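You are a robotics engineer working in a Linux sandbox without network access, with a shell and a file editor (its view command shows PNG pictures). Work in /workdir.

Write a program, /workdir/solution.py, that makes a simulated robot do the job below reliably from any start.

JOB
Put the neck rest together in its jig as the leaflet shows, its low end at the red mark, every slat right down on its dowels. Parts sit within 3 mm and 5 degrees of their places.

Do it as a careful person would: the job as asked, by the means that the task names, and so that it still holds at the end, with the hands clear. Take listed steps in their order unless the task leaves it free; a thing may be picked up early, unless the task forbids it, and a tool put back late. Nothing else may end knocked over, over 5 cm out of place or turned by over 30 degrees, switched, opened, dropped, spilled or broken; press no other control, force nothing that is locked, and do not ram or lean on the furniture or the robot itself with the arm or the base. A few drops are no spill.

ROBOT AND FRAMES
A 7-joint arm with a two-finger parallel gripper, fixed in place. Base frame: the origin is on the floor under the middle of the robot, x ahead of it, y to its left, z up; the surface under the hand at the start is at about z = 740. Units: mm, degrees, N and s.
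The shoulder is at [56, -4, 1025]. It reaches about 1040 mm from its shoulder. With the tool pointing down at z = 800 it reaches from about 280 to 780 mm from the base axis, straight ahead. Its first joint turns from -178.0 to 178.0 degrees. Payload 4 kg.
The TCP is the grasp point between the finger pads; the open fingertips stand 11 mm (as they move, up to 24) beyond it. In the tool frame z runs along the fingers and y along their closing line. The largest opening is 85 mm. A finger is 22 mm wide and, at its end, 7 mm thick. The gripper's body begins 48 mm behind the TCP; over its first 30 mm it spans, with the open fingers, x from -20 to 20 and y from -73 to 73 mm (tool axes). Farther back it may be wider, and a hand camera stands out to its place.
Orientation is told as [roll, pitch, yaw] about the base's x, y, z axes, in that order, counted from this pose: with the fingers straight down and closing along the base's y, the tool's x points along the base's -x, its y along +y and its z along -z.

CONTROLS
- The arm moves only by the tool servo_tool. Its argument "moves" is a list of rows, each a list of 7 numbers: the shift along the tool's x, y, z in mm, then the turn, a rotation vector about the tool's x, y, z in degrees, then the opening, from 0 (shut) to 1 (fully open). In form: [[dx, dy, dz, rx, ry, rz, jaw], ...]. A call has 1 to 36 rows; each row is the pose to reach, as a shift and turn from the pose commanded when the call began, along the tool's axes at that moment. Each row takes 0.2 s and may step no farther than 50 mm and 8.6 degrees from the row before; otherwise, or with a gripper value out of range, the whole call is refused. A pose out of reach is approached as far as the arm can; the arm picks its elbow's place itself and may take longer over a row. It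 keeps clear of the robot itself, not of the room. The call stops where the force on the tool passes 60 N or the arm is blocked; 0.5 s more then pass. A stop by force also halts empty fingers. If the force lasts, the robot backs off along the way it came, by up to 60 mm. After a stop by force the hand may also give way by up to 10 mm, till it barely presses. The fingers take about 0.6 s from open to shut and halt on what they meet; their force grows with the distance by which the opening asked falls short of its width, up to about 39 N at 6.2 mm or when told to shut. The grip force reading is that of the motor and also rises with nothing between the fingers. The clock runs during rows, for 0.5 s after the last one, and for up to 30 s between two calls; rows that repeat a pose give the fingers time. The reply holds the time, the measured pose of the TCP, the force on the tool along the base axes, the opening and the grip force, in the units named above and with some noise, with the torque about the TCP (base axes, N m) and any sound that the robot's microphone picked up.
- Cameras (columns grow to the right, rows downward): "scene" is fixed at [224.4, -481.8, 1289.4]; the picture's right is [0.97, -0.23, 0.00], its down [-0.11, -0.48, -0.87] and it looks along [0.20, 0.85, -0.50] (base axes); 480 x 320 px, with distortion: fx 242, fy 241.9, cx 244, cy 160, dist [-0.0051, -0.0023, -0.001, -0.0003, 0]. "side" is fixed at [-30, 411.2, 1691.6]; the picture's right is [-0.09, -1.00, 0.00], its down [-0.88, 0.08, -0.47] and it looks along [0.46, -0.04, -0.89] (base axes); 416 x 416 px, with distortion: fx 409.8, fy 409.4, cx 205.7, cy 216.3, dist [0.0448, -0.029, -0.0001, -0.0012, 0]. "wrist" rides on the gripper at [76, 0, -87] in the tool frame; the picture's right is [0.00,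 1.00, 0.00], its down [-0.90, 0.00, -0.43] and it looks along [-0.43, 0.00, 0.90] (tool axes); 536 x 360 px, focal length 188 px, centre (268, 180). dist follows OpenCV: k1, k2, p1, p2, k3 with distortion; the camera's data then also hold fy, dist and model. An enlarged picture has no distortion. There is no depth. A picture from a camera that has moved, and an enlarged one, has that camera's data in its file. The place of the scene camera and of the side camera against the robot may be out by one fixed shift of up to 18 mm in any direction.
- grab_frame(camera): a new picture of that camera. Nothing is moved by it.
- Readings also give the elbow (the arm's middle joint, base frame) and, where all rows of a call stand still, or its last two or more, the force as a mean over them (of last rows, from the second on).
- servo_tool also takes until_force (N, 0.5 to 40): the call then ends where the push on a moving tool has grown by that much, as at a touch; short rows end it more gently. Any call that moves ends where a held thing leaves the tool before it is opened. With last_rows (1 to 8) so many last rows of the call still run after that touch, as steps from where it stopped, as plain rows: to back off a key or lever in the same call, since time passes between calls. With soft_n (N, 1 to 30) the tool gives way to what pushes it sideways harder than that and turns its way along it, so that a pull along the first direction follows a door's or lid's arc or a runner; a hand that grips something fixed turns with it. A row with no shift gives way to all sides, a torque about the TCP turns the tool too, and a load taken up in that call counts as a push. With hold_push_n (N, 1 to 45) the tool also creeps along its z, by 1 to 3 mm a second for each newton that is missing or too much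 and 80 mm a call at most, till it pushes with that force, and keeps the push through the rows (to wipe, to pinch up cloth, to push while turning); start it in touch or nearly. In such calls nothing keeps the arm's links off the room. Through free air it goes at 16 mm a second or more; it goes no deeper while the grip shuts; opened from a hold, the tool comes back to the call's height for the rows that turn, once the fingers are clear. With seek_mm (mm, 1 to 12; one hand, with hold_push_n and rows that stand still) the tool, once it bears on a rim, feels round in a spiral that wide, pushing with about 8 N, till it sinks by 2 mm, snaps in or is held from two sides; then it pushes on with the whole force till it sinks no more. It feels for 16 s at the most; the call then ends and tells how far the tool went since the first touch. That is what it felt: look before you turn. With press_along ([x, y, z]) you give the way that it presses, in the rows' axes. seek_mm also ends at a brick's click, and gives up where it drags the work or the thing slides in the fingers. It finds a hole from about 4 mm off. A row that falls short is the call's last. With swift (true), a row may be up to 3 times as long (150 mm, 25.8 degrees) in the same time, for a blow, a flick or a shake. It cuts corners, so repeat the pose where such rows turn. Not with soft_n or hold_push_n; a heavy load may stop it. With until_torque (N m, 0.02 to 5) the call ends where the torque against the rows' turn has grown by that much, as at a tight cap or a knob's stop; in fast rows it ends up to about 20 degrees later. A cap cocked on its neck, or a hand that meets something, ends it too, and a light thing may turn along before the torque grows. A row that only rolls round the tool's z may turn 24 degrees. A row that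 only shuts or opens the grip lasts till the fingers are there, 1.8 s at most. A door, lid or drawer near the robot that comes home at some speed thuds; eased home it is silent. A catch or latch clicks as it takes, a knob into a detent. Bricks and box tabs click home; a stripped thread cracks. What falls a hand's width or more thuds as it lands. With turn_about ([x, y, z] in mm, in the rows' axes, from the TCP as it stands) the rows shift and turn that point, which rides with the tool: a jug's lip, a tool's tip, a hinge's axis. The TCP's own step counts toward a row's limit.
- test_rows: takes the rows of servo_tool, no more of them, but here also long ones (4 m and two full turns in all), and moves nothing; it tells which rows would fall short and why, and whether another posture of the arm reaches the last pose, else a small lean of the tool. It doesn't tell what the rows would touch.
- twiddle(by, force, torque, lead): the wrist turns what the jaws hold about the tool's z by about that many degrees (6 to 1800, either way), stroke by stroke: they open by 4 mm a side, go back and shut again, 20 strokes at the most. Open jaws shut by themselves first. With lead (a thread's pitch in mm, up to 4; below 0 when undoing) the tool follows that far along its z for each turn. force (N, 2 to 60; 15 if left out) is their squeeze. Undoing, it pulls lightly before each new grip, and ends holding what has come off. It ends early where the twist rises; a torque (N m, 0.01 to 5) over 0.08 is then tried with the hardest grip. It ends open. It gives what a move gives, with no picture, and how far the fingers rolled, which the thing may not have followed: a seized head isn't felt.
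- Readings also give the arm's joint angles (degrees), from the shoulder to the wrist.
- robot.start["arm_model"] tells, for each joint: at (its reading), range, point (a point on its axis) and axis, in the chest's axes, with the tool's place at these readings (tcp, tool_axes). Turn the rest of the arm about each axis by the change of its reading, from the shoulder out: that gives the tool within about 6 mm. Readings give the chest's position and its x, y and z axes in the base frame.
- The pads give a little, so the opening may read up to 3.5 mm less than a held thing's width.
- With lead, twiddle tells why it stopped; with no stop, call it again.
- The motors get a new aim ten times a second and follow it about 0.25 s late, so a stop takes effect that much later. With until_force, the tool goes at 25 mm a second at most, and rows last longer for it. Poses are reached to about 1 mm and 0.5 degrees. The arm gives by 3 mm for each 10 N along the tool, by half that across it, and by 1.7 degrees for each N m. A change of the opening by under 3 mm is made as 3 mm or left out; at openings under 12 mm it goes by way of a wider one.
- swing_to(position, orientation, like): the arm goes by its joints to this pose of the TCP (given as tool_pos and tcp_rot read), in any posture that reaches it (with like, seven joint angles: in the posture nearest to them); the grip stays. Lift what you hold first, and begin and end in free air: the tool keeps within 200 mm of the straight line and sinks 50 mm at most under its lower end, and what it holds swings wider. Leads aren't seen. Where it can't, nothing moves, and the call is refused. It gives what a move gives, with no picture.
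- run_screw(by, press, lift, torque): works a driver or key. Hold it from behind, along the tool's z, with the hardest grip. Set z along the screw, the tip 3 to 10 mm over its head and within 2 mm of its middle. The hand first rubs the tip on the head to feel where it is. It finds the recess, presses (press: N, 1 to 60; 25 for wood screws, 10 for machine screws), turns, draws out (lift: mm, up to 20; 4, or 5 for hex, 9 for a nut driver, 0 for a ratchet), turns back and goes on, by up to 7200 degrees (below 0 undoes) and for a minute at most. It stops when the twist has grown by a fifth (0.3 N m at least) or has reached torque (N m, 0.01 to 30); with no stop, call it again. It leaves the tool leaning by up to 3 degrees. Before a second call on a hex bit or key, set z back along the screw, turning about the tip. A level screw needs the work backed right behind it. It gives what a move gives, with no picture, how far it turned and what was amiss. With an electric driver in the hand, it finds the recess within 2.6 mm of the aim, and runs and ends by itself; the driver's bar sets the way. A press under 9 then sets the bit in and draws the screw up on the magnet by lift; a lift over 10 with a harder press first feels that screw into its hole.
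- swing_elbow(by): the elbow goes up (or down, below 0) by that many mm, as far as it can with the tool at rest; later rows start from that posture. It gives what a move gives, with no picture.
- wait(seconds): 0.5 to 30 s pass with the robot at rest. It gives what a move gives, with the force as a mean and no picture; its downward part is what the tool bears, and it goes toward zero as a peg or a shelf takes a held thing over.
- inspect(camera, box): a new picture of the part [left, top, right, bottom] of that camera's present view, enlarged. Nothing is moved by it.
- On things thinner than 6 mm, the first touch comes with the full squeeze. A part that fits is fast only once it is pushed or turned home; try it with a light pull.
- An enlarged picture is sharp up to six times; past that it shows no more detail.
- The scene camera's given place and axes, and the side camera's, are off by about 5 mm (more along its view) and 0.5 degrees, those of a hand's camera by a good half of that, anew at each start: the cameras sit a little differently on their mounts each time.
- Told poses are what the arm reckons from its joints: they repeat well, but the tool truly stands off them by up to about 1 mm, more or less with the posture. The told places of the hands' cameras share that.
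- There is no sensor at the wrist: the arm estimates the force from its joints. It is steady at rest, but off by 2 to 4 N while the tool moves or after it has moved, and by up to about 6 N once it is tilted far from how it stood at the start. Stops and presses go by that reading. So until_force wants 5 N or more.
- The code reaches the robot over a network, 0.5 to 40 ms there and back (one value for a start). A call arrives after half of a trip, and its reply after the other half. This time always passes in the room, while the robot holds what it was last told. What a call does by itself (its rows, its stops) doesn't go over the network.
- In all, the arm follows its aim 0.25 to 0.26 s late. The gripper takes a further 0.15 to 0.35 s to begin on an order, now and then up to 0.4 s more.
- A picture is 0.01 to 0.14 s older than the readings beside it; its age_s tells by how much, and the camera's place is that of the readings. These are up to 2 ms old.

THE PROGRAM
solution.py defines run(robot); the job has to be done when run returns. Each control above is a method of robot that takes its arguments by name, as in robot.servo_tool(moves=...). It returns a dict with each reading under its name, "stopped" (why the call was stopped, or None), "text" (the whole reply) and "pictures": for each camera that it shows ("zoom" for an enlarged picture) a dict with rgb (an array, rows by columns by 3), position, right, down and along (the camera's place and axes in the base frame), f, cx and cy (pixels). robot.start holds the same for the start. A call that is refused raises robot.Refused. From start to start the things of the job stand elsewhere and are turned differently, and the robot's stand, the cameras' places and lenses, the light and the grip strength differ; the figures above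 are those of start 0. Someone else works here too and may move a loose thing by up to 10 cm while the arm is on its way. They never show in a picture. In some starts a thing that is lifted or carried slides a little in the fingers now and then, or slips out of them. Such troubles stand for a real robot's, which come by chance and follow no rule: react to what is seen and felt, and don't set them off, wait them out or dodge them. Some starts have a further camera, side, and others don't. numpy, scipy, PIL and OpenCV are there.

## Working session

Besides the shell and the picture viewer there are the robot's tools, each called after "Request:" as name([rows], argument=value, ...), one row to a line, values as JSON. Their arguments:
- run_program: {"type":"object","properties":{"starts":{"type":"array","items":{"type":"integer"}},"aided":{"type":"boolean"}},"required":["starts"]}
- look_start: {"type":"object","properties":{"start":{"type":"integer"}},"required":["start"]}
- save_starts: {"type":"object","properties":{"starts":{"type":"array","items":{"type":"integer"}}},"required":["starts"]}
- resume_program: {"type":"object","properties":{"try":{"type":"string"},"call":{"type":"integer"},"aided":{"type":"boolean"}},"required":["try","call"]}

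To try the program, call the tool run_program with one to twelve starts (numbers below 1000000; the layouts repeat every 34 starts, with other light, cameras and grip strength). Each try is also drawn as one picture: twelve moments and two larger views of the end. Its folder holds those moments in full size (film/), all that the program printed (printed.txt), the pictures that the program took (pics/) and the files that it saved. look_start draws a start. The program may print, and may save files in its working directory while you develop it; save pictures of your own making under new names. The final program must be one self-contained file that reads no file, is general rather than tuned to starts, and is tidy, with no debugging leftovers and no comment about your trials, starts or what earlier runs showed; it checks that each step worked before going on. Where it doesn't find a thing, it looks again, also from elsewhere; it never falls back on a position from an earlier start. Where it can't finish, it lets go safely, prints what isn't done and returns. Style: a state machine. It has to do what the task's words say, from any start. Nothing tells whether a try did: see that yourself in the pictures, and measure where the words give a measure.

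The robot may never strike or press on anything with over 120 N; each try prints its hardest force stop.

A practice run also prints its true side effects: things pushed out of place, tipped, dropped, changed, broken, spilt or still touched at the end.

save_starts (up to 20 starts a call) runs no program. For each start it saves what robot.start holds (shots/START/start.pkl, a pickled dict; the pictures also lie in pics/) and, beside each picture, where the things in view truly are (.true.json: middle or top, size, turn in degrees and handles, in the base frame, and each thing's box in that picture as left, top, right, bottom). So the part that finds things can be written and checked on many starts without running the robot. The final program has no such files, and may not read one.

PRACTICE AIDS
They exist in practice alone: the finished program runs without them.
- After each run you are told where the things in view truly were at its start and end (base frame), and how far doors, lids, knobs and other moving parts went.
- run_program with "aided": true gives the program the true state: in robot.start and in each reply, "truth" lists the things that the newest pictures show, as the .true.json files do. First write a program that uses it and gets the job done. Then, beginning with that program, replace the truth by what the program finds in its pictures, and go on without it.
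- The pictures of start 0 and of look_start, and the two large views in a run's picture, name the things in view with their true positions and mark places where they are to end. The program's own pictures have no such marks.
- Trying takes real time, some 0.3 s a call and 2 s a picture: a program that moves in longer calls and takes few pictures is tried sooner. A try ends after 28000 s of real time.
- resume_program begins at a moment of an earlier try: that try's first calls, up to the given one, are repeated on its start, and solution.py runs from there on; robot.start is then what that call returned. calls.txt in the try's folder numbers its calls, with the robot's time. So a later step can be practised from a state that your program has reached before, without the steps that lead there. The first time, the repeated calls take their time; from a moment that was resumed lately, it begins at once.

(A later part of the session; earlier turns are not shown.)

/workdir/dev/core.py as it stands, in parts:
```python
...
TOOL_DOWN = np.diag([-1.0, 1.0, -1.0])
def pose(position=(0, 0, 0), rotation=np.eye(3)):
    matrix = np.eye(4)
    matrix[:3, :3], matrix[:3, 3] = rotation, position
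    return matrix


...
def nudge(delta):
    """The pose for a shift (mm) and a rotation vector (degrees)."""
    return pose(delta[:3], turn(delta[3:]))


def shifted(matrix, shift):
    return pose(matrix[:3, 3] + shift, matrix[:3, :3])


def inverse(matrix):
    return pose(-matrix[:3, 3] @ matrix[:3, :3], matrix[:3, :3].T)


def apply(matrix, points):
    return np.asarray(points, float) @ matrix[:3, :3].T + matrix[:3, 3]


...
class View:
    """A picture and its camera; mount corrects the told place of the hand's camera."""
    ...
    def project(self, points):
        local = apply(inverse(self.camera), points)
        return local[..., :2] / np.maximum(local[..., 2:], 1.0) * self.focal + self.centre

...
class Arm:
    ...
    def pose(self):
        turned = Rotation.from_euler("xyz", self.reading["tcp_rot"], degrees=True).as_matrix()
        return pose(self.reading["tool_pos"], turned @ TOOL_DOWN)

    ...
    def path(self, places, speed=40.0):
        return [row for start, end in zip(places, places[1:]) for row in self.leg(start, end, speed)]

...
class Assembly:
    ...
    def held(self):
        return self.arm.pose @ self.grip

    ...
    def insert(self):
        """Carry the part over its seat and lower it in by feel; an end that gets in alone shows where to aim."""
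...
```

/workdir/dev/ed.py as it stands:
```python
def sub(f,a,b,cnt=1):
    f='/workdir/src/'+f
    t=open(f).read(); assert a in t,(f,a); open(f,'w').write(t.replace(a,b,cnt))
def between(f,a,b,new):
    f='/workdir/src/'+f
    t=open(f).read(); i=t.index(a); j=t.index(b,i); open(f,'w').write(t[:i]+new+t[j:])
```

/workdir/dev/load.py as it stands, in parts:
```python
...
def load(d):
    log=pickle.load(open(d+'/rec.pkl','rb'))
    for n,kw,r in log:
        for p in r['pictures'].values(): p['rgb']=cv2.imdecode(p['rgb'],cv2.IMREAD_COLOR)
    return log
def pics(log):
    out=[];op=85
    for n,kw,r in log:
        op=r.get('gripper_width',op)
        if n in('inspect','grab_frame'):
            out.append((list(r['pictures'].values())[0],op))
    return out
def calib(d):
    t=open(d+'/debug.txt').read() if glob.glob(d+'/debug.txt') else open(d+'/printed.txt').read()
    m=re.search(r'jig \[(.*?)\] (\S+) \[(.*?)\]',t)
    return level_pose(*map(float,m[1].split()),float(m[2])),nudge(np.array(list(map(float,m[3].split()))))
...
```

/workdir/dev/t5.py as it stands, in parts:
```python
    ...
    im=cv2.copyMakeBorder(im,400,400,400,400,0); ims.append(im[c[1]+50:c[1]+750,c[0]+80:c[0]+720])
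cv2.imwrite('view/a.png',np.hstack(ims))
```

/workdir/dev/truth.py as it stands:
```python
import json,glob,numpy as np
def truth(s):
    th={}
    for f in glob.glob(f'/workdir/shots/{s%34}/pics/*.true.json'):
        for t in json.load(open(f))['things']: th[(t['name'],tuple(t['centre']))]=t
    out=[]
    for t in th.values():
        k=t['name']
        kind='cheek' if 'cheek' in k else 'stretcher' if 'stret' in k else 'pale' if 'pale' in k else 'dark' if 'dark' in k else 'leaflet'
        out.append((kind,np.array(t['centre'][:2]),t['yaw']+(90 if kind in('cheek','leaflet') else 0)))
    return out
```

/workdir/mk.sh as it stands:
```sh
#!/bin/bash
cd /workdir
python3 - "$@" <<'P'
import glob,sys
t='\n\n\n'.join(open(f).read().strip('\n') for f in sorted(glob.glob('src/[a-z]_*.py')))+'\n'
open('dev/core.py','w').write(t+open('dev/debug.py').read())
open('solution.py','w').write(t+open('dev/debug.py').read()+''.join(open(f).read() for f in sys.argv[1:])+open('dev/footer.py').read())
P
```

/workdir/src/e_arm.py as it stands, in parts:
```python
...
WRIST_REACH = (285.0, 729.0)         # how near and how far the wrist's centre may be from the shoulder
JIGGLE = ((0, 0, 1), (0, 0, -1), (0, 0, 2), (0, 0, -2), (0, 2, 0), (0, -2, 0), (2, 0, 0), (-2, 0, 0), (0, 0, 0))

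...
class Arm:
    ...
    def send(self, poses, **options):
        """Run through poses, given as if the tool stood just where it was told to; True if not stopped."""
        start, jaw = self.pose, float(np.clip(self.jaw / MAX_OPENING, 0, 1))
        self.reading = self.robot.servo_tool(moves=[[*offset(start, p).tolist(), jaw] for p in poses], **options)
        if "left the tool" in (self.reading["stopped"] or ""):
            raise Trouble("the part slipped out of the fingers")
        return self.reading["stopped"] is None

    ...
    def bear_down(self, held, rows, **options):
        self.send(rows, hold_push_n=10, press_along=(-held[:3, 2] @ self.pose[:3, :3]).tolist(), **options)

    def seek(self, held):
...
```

```bash
cd /workdir && python3 - <<'E'
import sys; sys.path.insert(0,'dev')
from load import *
import pickle
for d in sorted(glob.glob('runs/03[02]*')+glob.glob('runs/029*')):
    log=pickle.load(open(d+'/rec.pkl','rb'))
    def P(r): return pose(r['tool_pos'],Rotation.from_euler('xyz',r['tcp_rot'],degrees=True).as_matrix()@TOOL_DOWN)
    prev=None
    for i,(n,kw,r) in enumerate(log):
        if n=='servo_tool' and 'hold_push_n' in kw:
            ex=[l for l in r['text'].split('\n') if not re.match('time|tool_pos|tcp_rot|contact|mean|moment|gripper|grasp|joint|elbow|chest',l)]
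            print(d[5:],i,'seek' if 'seek_mm' in kw else 'jig', round(r['time']-prev['time'],1), np.array(r['tool_pos'])-prev['tool_pos'], r['contact_force'], ex)
            p=r;c=0
            for n2,kw2,r2 in log[i+1:i+8]:
                if n2=='servo_tool':
                    exp=P(p)@nudge(np.array(kw2['moves'][-1][:6]))
                    print('      next',len(kw2['moves']),[k for k in kw2 if k!='moves'],'miss',np.array(r2['tool_pos'])-exp[:3,3],r2['contact_force'],r2['gripper_width'])
                    p=r2;c+=1
                    if c==2:break
        if 'tool_pos' in r: prev=r
E
```

```text
029_start10 59 seek 5.0 [-1.9  1.3 -5.3] [-0.4, 1.6, 1.9] ['the tool went since the first touch: [-2.1, 1.2, -5.1]', 'stopped in row 6: it sank and bears again, or is held from two sides; the commanded pose is now the measured one']
      next 4 [] miss [0.41 0.33 0.12] [1.1, 1.6, 1.2] 16.0
      next 5 [] miss [ 0.02 -0.02 -0.09] [-0.1, -0.5, 0.2] 16.0
029_start10 68 seek 12.3 [-0.4  0.3 -4.3] [1.1, 3.1, -2.2] ['the tool went since the first touch: [-0.4, 0.3, -4.3]', 'stopped in row 6: it sank and bears again, or is held from two sides; the commanded pose is now the measured one']
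      next 4 [] miss [-0.1  0.1 -0.1] [1.0, 3.4, -2.8] 24.8
      next 4 [] miss [ 0.08 -0.11 -0.2 ] [0.8, 0.3, -1.0] 24.8
029_start10 93 seek 5.4 [ 0.   3.4 -5.2] [0.3, 0.2, 3.6] ['the tool went since the first touch: [-0.4, 3.5, -5.1]', 'stopped in row 6: it sank and bears again, or is held from two sides; the commanded pose is now the measured one']
      next 4 [] miss [0. 0. 0.] [0.4, 1.2, 1.3] 24.1
      next 5 [] miss [0.06 0.1  0.4 ] [1.2, 1.9, -0.4] 24.1
029_start10 308 seek 17.9 [ -2.1   0.9 -12.3] [6.0, -4.3, 7.5] ['the tool went since the first touch: [-1.9, 1.0, -0.4]']
      next 4 [] miss [ 0.1 -0.2  0. ] [0.3, 0.4, -0.2] 27.9
      next 8 [] miss [-5.9   3.48 -5.48] [0.3, 1.3, 0.1] 27.9
029_start10 329 seek 5.0 [  3.7  -1.  -14.1] [-1.3, 2.0, 3.3] ['the tool went since the first touch: [3.8, -1.2, -14.3]', 'stopped in row 6: it sank and bears again, or is held from two sides; the commanded pose is now the measured one']
      next 4 [] miss [0. 0. 0.] [-1.8, 2.0, 1.6] 32.8
      next 5 [] miss [ 0.01 -0.3  -0.51] [-0.3, 2.5, -2.0] 32.8
029_start10 363 seek 6.9 [-0.4  3.7 -6.9] [0.2, 1.5, 2.6] ['the tool went since the first touch: [0.2, 3.5, -6.8]', 'stopped in row 6: it sank and bears again, or is held from two sides; the commanded pose is now the measured one']
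      next 6 [] miss [ 0.62 -0.05  0.05] [-0.4, 1.4, 0.5] 28.9
      next 4 [] miss [-0.27 -0.45 -0.24] [0.6, 2.8, -0.8] 28.9
029_start10 372 seek 4.2 [ 0.2  0.5 -6.9] [-0.9, 1.6, 1.5] ['the tool went since the first touch: [-0.3, 0.7, -6.5]', 'stopped in row 6: it sank and bears again, or is held from two sides; the commanded pose is now the measured one']
      next 5 [] miss [ 0.1  -0.04  0.4 ] [0.2, 1.5, 0.3] 28.9
      next 4 [] miss [ 0.19  0.41 -0.8 ] [1.3, 3.4, -1.6] 28.9
029_start10 380 seek 8.8 [ 3.3  2.  -9.7] [-1.6, 2.6, 1.3] ['the tool went since the first touch: [3.5, 2.0, -9.6]', 'stopped in row 6: it sank and bears again, or is held from two sides; the commanded pose is now the measured one']
      next 4 [] miss [0.  0.1 0. ] [-1.4, 2.6, 1.3] 32.8
      next 5 [] miss [ 0.25  0.29 -0.12] [0.6, 2.7, 1.0] 32.8
029_start10 404 seek 6.8 [ 4.4  1.4 -7.6] [-0.3, 3.7, 1.1] ['the tool went since the first touch: [4.3, 1.6, -7.6]', 'stopped in row 6: it sank and bears again, or is held from two sides; the commanded pose is now the measured one']
      next 4 [] miss [0. 0. 0.] [-0.1, 3.5, 0.5] 32.8
      next 4 [] miss [ 0.24 -0.1   0.33] [1.7, 4.3, -1.7] 32.8
029_start10 427 seek 4.4 [ 5.   1.9 -7.3] [0.8, 0.9, 3.0] ['the tool went since the first touch: [4.9, 1.8, -7.2]', 'stopped in row 6: it sank and bears again, or is held from two sides; the commanded pose is now the measured one']
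      next 4 [] miss [-0.1  0.   0.1] [0.2, 1.2, 1.6] 32.8
      next 4 [] miss [-0.    0.09 -0.54] [1.1, -0.3, 0.8] 32.8
029_start10 473 seek 9.1 [ 2.2 -4.4 -7.3] [1.0, -0.2, 2.3] ['the tool went since the first touch: [2.3, -4.3, -7.3]', 'stopped in row 6: it sank and bears again, or is held from two sides; the commanded pose is now the measured one']
      next 5 [] miss [-0.69  0.08 -0.81] [-0.1, -0.8, -3.7] 28.9
      next 4 [] miss [0.95 0.02 0.21] [3.3, 0.1, 0.7] 28.9
029_start10 481 seek 5.4 [ 4.4  0.7 -4.5] [0.2, 1.2, 3.6] ['the tool went since the first touch: [4.3, 0.7, -4.6]', 'stopped in row 6: it sank and bears again, or is held from two sides; the commanded pose is now the measured one']
      next 4 [] miss [0.5 0.  0.4] [2.9, 0.1, 4.5] 32.4
      next 4 [] miss [-0.58 -0.3  -0.29] [0.9, 1.6, 1.7] 32.8
029_start27 44 seek 12.6 [ 9.  -9.3 -0.2] [1.8, -1.6, 7.6] ['the tool went since the first touch: [9.5, -9.2, 0.0]']
      next 6 ['hold_push_n', 'press_along', 'seek_mm'] miss [ 2.7 -5.6  0. ] [1.9, -0.2, 5.7] 16.1
      next 6 [] miss [-3.66 -1.35 -6.87] [-2.6, -0.8, -0.5] 16.1
029_start27 46 seek 16.8 [ 2.7 -5.6  0. ] [1.9, -0.2, 5.7] ['the tool went since the first touch: [2.6, -5.5, -0.1]']
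      next 6 [] miss [-3.66 -1.35 -6.87] [-2.6, -0.8, -0.5] 16.1
      next 3 [] miss [-0.26  0.05  0.53] [-1.9, 1.1, -1.1] 16.1
029_start27 53 seek 7.5 [-1.5 -1.1 -9.7] [-0.7, 0.2, -1.4] ['the tool went since the first touch: [-1.7, -1.8, -9.9]', 'stopped in row 6: it sank and bears again, or is held from two sides; the commanded pose is now the measured one']
      next 4 [] miss [0. 0. 0.] [-0.8, 0.3, -2.0] 24.1
      next 5 [] miss [0.  0.2 0.2] [-0.9, 1.3, -1.2] 24.1
029_start27 76 seek 5.6 [-2.2  1.5 -5.5] [-1.5, 0.4, -0.5] ['the tool went since the first touch: [-2.0, 1.5, -5.2]', 'stopped in row 6: it sank and bears again, or is held from two sides; the commanded pose is now the measured one']
      next 4 [] miss [0.  0.1 0. ] [-1.9, 0.4, -1.2] 24.1
      next 5 [] miss [0.1 0.7 0. ] [0.0, -0.1, -2.0] 24.1
029_start27 100 seek 3.1 [  0.   -0.3 -12.6] [-1.5, 1.1, -2.7] ['the tool went since the first touch: [-0.4, -0.4, -12.7]', 'stopped in row 6: it sank and bears again, or is held from two sides; the commanded pose is now the measured one']
      next 4 [] miss [-0.1  0.   0. ] [-1.3, 1.5, -2.4] 28.3
      next 8 [] miss [-0.4  0.  -0.4] [-2.6, -0.6, -0.6] 28.3
029_start27 120 seek 8.0 [-0.1 -2.8  0.3] [-0.5, 2.0, -2.1] ['the tool went since the first touch: [-0.2, -3.0, 0.2]', 'stopped in row 6: it sank and bears again, or is held from two sides; the commanded pose is now the measured one']
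      next 6 ['hold_push_n', 'press_along', 'seek_mm'] miss [  1.6   4.9 -14.4] [-2.4, 0.0, -1.4] 19.9
      next 4 [] miss [0.1 0.1 0. ] [-2.6, 0.7, -1.8] 28.3
029_start27 122 seek 10.7 [  1.6   4.9 -14.4] [-2.4, 0.0, -1.4] ['the tool went since the first touch: [1.6, 4.7, -14.3]', 'stopped in row 6: it sank and bears again, or is held from two sides; the commanded pose is now the measured one']
      next 4 [] miss [0.1 0.1 0. ] [-2.6, 0.7, -1.8] 28.3
      next 8 [] miss [ 0.   0.5 -0.4] [-0.4, -1.0, -1.2] 28.3
029_start27 142 seek 5.7 [  1.9  -2.4 -14.3] [-1.1, 1.4, -0.1] ['the tool went since the first touch: [1.7, -2.4, -14.6]', 'stopped in row 6: it sank and bears again, or is held from two sides; the commanded pose is now the measured one']
      next 4 [] miss [0. 0. 0.] [-1.3, 1.3, -0.8] 33.2
      next 5 [] miss [ 0.38  0.48 -0.8 ] [-2.8, 1.1, -1.5] 33.2
029_start27 167 seek 5.7 [-2.4  0.3 -8.6] [-0.6, 0.4, -0.2] ['the tool went since the first touch: [-2.4, 0.1, -8.7]', 'stopped in row 6: it sank and bears again, or is held from two sides; the commanded pose is now the measured one']
      next 4 [] miss [0.2 0.4 0. ] [0.3, 0.6, -2.3] 32.9
      next 4 [] miss [ 0.42 -0.1  -0.23] [-1.5, 0.2, -0.8] 32.9
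029_start27 190 seek 4.6 [ 0.   4.5 -6.3] [-2.2, 1.0, -0.1] ['the tool went since the first touch: [-0.1, 4.3, -6.1]', 'stopped in row 6: it sank and bears again, or is held from two sides; the commanded pose is now the measured one']
      next 5 [] miss [0.01 0.63 0.44] [-4.4, 0.5, -1.7] 28.7
      next 4 [] miss [ 0.37 -0.41 -0.78] [0.1, 1.4, -1.3] 28.7
029_start27 199 seek 17.2 [ 0.5 -1.1 -1.7] [-3.8, 4.6, 7.1] ['the tool went since the first touch: [0.2, -1.4, -0.9]']
      next 4 [] miss [-0.32 -1.6  -4.46] [-2.6, 4.4, -3.3] 29.0
      next 5 [] miss [ 1.15 -1.9   0.22] [-2.6, 1.4, -0.3] 29.0
029_start27 229 seek 5.0 [ 4.5 -0.9 -7.3] [-1.7, 1.3, -0.4] ['the tool went since the first touch: [4.4, -1.1, -7.4]', 'stopped in row 6: it sank and bears again, or is held from two sides; the commanded pose is now the measured one']
      next 4 [] miss [-0.1  0.   0.1] [-1.4, 0.6, -0.7] 32.9
      next 4 [] miss [ 0.13  0.09 -1.  ] [-3.0, 0.8, -1.5] 33.2
029_start27 251 seek 5.1 [ 4.   6.3 -9. ] [-2.5, 0.7, -0.5] ['the tool went since the first touch: [3.9, 6.2, -8.8]', 'stopped in row 6: it sank and bears again, or is held from two sides; the commanded pose is now the measured one']
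      next 4 [] miss [0.5 0.7 0.9] [-0.6, 1.7, 1.0] 32.5
      next 4 [] miss [-0.27 -0.45 -0.43] [-1.8, -0.4, -0.4] 32.9
029_start27 279 seek 18.2 [  2.6  -1.  -13.5] [-3.5, 1.2, 9.9] ['the tool went since the first touch: [0.8, -3.0, -0.5]']
      next 4 [] miss [0.5 1.2 1.3] [-0.6, 2.0, 0.0] 33.6
      next 5 [] miss [ 1.21 -3.29 -9.32] [0.0, 0.3, -0.7] 33.9
029_start27 306 seek 4.6 [ -1.8  -0.1 -14.6] [1.1, 1.0, 2.6] ['the tool went since the first touch: [-1.6, -0.3, -14.3]', 'stopped in row 6: it sank and bears again, or is held from two sides; the commanded pose is now the measured one']
      next 4 [] miss [ 0.4  0.4 -0.2] [0.3, 1.5, -1.2] 32.9
      next 5 [] miss [-0.78  0.22  0.2 ] [-2.4, 1.1, -0.8] 33.2
029_start5 44 seek 10.5 [  4.1   0.8 -10.3] [1.1, 1.1, 0.5] ['the tool went since the first touch: [3.4, 0.9, -9.8]', 'stopped in row 6: it sank and bears again, or is held from two sides; the commanded pose is now the measured one']
      next 4 [] miss [0. 0. 0.] [1.3, 1.6, -0.1] 23.9
      next 5 [] miss [-0.06  0.5   0.32] [1.0, 1.6, -2.6] 23.9
029_start5 67 seek 9.6 [-0.2  0.3 -4.9] [0.6, 1.1, -0.6] ['the tool went since the first touch: [-0.3, 0.2, -4.9]', 'stopped in row 6: it sank and bears again, or is held from two sides; the commanded pose is now the measured one']
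      next 4 [] miss [-0.1  0.1  0. ] [0.3, 0.8, -1.6] 23.9
      next 5 [] miss [-0.46 -0.9   0.3 ] [1.3, 1.0, 0.6] 23.9
029_start5 95 seek 8.4 [ -1.2  -0.6 -14. ] [-0.4, 2.6, -1.5] ['the tool went since the first touch: [-1.3, -0.5, -13.7]', 'stopped in row 6: it sank and bears again, or is held from two sides; the commanded pose is now the measured one']
      next 4 [] miss [0. 0. 0.] [0.5, 2.5, -1.7] 28.3
      next 8 [] miss [ 0.6  -0.43  0.21] [0.3, 1.4, -0.5] 28.3
029_start5 114 seek 5.9 [  0.3  -2.7 -13.7] [-1.7, 1.5, 3.7] ['the tool went since the first touch: [0.1, -2.5, -13.9]', 'stopped in row 6: it sank and bears again, or is held from two sides; the commanded pose is now the measured one']
      next 4 [] miss [ 0.1  0.  -0.1] [-0.6, 1.7, -1.6] 28.3
      next 8 [] miss [ 0.5   0.72 -0.1 ] [2.2, 1.5, -2.5] 28.3
029_start5 135 seek 5.4 [  2.   -2.7 -14.3] [0.7, 1.0, -1.7] ['the tool went since the first touch: [2.0, -2.6, -14.4]', 'stopped in row 6: it sank and bears again, or is held from two sides; the commanded pose is now the measured one']
      next 4 [] miss [ 0.2  0.2 -0.1] [0.9, 0.2, -1.3] 33.3
      next 5 [] miss [-0.04 -0.11 -0.31] [1.8, 2.0, -1.2] 33.3
029_start5 160 seek 5.0 [ 2.1 -1.2 -6.5] [1.6, 1.4, -1.7] ['the tool went since the first touch: [2.0, -1.6, -6.4]', 'stopped in row 6: it sank and bears again, or is held from two sides; the commanded pose is now the measured one']
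      next 4 [] miss [ 0.28  0.02 -0.42] [0.7, 0.2, -1.4] 28.9
      next 5 [] miss [ 0.02 -0.32 -0.14] [0.4, 1.0, -1.8] 28.9
029_start5 174 jig 4.1 [ 0.3 -0.1 -0.1] [-2.5, 2.3, 8.9] []
      next 4 [] miss [ 0.08 -0.49 -4.36] [1.1, 2.2, -0.1] 0.0
      next 4 [] miss [-0.   -0.27  0.18] [-0.1, 1.0, 0.3] 0.0
029_start5 202 seek 7.0 [ 2.3  2.  -7.9] [1.5, 1.1, -0.8] ['the tool went since the first touch: [2.2, 2.1, -7.9]', 'stopped in row 6: it sank and bears again, or is held from two sides; the commanded pose is now the measured one']
      next 6 [] miss [ 0.01 -0.   -0.25] [0.3, 1.2, -0.6] 28.9
      next 4 [] miss [ 0.23  0.56 -0.05] [1.9, 1.7, -0.7] 28.9
029_start5 210 seek 8.5 [ 2.9  2.4 -8.9] [0.4, -0.5, -0.7] ['the tool went since the first touch: [2.4, 2.6, -7.0]', 'stopped in row 6: it sank and bears again, or is held from two sides; the commanded pose is now the measured one']
      next 4 [] miss [ 0.  -0.1  0. ] [0.6, 0.1, -0.5] 33.3
      next 4 [] miss [ 0.64 -0.31  0.13] [-0.9, 1.0, -0.9] 33.3
029_start5 233 seek 5.0 [ 2.4 -3.2 -7.3] [0.0, 2.9, -0.3] ['the tool went since the first touch: [2.5, -3.3, -7.5]', 'stopped in row 6: it sank and bears again, or is held from two sides; the commanded pose is now the measured one']
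      next 4 [] miss [ 0.  -0.1  0.1] [0.4, 1.9, -0.9] 33.3
      next 4 [] miss [ 0.36 -0.03 -0.02] [-0.7, 0.0, -0.2] 33.3
029_start5 258 seek 7.0 [ 7.5  0.3 -6.5] [0.0, 1.4, -0.9] ['the tool went since the first touch: [7.3, 0.4, -6.6]', 'stopped in row 6: it sank and bears again, or is held from two sides; the commanded pose is now the measured one']
      next 4 [] miss [0.  0.  0.1] [0.3, 1.5, -1.2] 33.3
      next 4 [] miss [ 0.57  0.16 -0.24] [0.5, 2.0, -0.9] 33.3
029_start5 282 seek 8.3 [ 6.7 -1.7 -6.2] [-0.5, 1.4, -1.3] ['the tool went since the first touch: [6.7, -1.5, -6.2]', 'stopped in row 6: it sank and bears again, or is held from two sides; the commanded pose is now the measured one']
      next 4 [] miss [0. 0. 0.] [0.3, 0.5, -1.6] 33.3
      next 4 [] miss [ 0.36  0.04 -0.38] [1.3, 2.1, -1.0] 33.3
029_start5 306 seek 8.8 [  5.7  -2.5 -13.8] [0.4, 0.9, 1.4] ['the tool went since the first touch: [5.5, -2.2, -13.9]', 'stopped in row 6: it sank and bears again, or is held from two sides; the commanded pose is now the measured one']
      next 4 [] miss [0.3 0.2 0.2] [1.4, 0.1, 0.8] 32.8
      next 5 [] miss [-0.27 -0.21 -0.55] [0.1, 2.2, -1.6] 33.3
029_start5 335 seek 5.8 [ 0.1  3.3 -7.3] [1.5, -0.5, 0.6] ['the tool went since the first touch: [0.0, 3.5, -7.2]', 'stopped in row 6: it sank and bears again, or is held from two sides; the commanded pose is now the measured one']
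      next 5 [] miss [-0.07 -0.23  0.24] [1.0, -0.4, -0.8] 29.1
      next 4 [] miss [ 0.07 -0.29 -0.58] [1.7, 0.1, -2.0] 29.1
030_start11 88 seek 3.1 [  0.2  -0.7 -14. ] [-2.0, 0.0, 0.2] ['the tool went since the first touch: [0.4, -0.5, -13.7]', 'stopped in row 6: it sank and bears again, or is held from two sides; the commanded pose is now the measured one']
      next 4 [] miss [0.1 0.1 0. ] [-1.6, 0.8, 0.0] 28.5
      next 7 [] miss [ 0.3 -0.2 -0.5] [-0.4, -0.9, -2.5] 28.5
030_start16 90 seek 4.8 [-1.8 -0.8 -7.5] [-2.1, 0.8, -0.7] ['the tool went since the first touch: [-1.3, -1.0, -6.5]', 'stopped in row 6: it sank and bears again, or is held from two sides; the commanded pose is now the measured one']
      next 4 [] miss [0.1 0.  0. ] [-1.7, 1.2, -0.9] 28.4
      next 8 [] miss [0.28 0.42 0.1 ] [-0.3, 0.4, -1.1] 28.4
030_start20 107 seek 3.2 [ -0.3   0.2 -12.9] [1.2, -1.5, -1.0] ['the tool went since the first touch: [-0.1, 0.0, -12.4]', 'stopped in row 6: it sank and bears again, or is held from two sides; the commanded pose is now the measured one']
      next 4 [] miss [0. 0. 0.] [1.9, -1.6, -1.2] 28.0
      next 8 [] miss [0.12 0.08 0.  ] [-0.3, -1.2, -3.0] 28.0
030_start20 129 seek 18.3 [ -0.7   0.3 -13.8] [1.9, -2.2, 6.9] ['the tool went since the first touch: [-1.1, -0.6, -1.0]']
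      next 4 [] miss [0.  0.1 0. ] [-0.1, -1.4, 0.2] 33.3
      next 5 [] miss [-2.15 -1.28 -4.11] [0.8, -0.1, -2.8] 33.3
030_start20 151 seek 6.0 [-2.   0.3 -8.8] [1.9, 1.7, -1.7] ['the tool went since the first touch: [-1.9, -0.2, -8.7]', 'stopped in row 6: it sank and bears again, or is held from two sides; the commanded pose is now the measured one']
      next 4 [] miss [0. 0. 0.] [1.4, 1.8, -2.4] 32.8
      next 4 [] miss [-0.44  0.15 -0.17] [0.0, 1.5, -2.3] 32.8
030_start20 174 seek 5.7 [ 0.8  1.9 -6.3] [0.0, 0.5, -1.9] ['the tool went since the first touch: [0.6, 2.2, -6.1]', 'stopped in row 6: it sank and bears again, or is held from two sides; the commanded pose is now the measured one']
      next 5 [] miss [ 0.53 -0.04  0.15] [2.1, -0.2, -2.5] 28.8
      next 4 [] miss [-0.09  0.13 -0.51] [2.3, 1.3, -4.4] 28.8
030_start21 43 seek 9.3 [-0.5 -1.3 -4. ] [-0.9, 0.5, 0.7] ['the tool went since the first touch: [-0.6, -1.2, -3.8]', 'stopped in row 6: it sank and bears again, or is held from two sides; the commanded pose is now the measured one']
      next 4 [] miss [-0.1  0.   0.1] [-0.7, 0.5, -0.9] 23.6
      next 5 [] miss [ 0.    0.5  -0.09] [-0.3, 0.7, 0.6] 23.6
030_start21 310 seek 4.8 [ -0.9   0.7 -14.5] [-1.6, 0.3, 2.1] ['the tool went since the first touch: [-0.8, 0.9, -14.4]', 'stopped in row 6: it sank and bears again, or is held from two sides; the commanded pose is now the measured one']
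      next 4 [] miss [ 0.   0.  -0.1] [-0.3, 0.6, 1.2] 32.8
      next 4 [] miss [0.3 0.6 0.3] [0.1, 1.0, 1.5] 32.8
032_start31 135 seek 17.2 [-0.5  0.  -5.4] [10.7, -2.6, 5.7] ['the tool went since the first touch: [-0.5, -0.2, -5.1]']
      next 4 [] miss [0.3 0.1 0.1] [-1.0, 0.4, -1.1] 25.4
      next 5 [] miss [-10.2    2.21  -4.5 ] [-1.6, -1.4, -0.9] 25.4
032_start31 208 seek 12.8 [-1.2  0.3 -5. ] [0.1, -0.4, -3.2] ['the tool went since the first touch: [-1.0, 0.4, -4.8]', 'stopped in row 6: it sank and bears again, or is held from two sides; the commanded pose is now the measured one']
      next 4 [] miss [-0.1  0.   0. ] [0.3, -0.6, -2.6] 24.2
      next 5 [] miss [-0.09  0.01 -0.09] [-3.2, 1.2, -1.1] 24.2
032_start32 86 seek 18.1 [ -2.6   0.4 -13. ] [9.2, -9.9, 5.6] ['the tool went since the first touch: [-2.3, 0.9, -0.8]']
      next 4 [] miss [0.3 0.5 0. ] [1.6, -2.2, 0.4] 28.3
      next 8 [] miss [-7.9   6.48 -5.29] [1.9, -0.8, -1.6] 28.3
032_start32 114 seek 8.3 [ -1.6  -1.3 -12.6] [1.4, 0.6, -0.3] ['the tool went since the first touch: [-1.2, -1.3, -0.4]', 'stopped in row 6: it sank and bears again, or is held from two sides; the commanded pose is now the measured one']
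      next 4 [] miss [0. 0. 0.] [1.5, 0.4, -0.1] 28.1
      next 8 [] miss [-0.3  0.1  0. ] [1.3, 0.0, -1.0] 28.1
032_start36 44 seek 9.1 [-0.6 -0.6 -4.2] [1.8, 0.4, -0.7] ['the tool went since the first touch: [-0.6, -0.7, -4.2]', 'stopped in row 6: it sank and bears again, or is held from two sides; the commanded pose is now the measured one']
      next 4 [] miss [0. 0. 0.] [1.4, -0.4, -0.7] 24.1
      next 5 [] miss [-0.51 -0.52 -0.2 ] [-0.2, -1.2, -1.9] 24.1
032_start36 128 seek 17.9 [ -0.3  -1.2 -12.8] [12.8, 2.0, 4.4] ['the tool went since the first touch: [-0.9, -1.6, -0.9]']
      next 4 [] miss [0.1 0.1 0. ] [-0.8, -1.1, 0.9] 28.4
      next 8 [] miss [-8.37 -2.72 -5.4 ] [0.5, -1.1, -1.1] 28.1
032_start39 103 seek 2.7 [ -0.6  -0.5 -12.8] [0.0, 0.0, 0.6] ['the tool went since the first touch: [-0.6, -0.2, -12.8]', 'stopped in row 6: it sank and bears again, or is held from two sides; the commanded pose is now the measured one']
      next 4 [] miss [-0.1 -0.1  0. ] [0.4, 0.1, 0.6] 28.1
      next 8 [] miss [ 0.4 -0.2 -0.4] [-0.2, 0.2, -0.5] 28.1
032_start44 65 seek 8.5 [-1.1 -0.1 -4. ] [-0.1, -0.2, 2.7] ['the tool went since the first touch: [-1.4, 0.0, -0.3]', 'stopped in row 6: it sank and bears again, or is held from two sides; the commanded pose is now the measured one']
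      next 4 [] miss [ 0.  -0.1  0. ] [1.0, 0.1, 1.5] 24.0
      next 5 [] miss [0.54 0.1  0.31] [0.0, 0.4, 0.9] 24.0
```

```bash
cd /workdir && cat > /tmp/e1.py <<'E'
import sys; sys.path.insert(0,'dev')
from ed import *
sub('e_arm.py','''        self.send(rows, hold_push_n=10, press_along=(-held[:3, 2] @ self.pose[:3, :3]).tolist(), **options)
''','''        """Push along a part's height; a push that runs to its end leaves the arm strained, and is eased off."""
        if self.send(rows, hold_push_n=10, press_along=(-held[:3, 2] @ self.pose[:3, :3]).tolist(), **options):
            self.send([shifted(self.pose, GIVE * np.array(self.reading["contact_force"]))] * 3)
''')
sub('e_arm.py','''JIGGLE = ''','''GIVE = 0.75                          # mm for each N, while the arm keeps up a push
JIGGLE = ''')
E
python3 /tmp/e1.py; ./mk.sh
cat > dev/leaf.py <<'E'
from load import *
out=[]
for d in sorted(sum((glob.glob(a) for a in sys.argv[1:]),[])):
    s=int(d.split('start')[1]); P=pics(load(d))
    j0,m=calib(d)
    best=None
    for p,o in P:
        v=View(p,m,None)
        quad=apply(j0,[(330,160,200),(330,-160,200),(270,-160,0),(270,160,0)])
        if apply(inverse(v.camera),quad)[:,2].min()<30: continue
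        px=v.project(quad); H,W=v.open.shape
        q=np.clip(px,0,(W,H))
        A=cv2.contourArea(q.astype(np.float32)); inside=A/max(cv2.contourArea(px.astype(np.float32)),1)
        a=A*inside**3
        if best is None or a>best[0]: best=(a,v,q)
    a,v,px=best
    x0,y0=np.maximum(px.min(0)-25,0).astype(int); x1,y1=(px.max(0)+25).astype(int)
    c=(v.levels-20).astype(np.uint8)[y0:y1,x0:x1,::-1]
    c=cv2.resize(c,(400,260),interpolation=cv2.INTER_CUBIC); cv2.putText(c,str(s),(5,20),0,0.7,(0,0,255),2); out.append(c)
out+=[out[0]*0]*(-len(out)%4)
cv2.imwrite('view/a.png',np.vstack([np.hstack(out[i:i+4]) for i in range(0,len(out),4)]))
E
python3 dev/leaf.py 'runs/030*' 'runs/032*'
```

```text
(no output)
```

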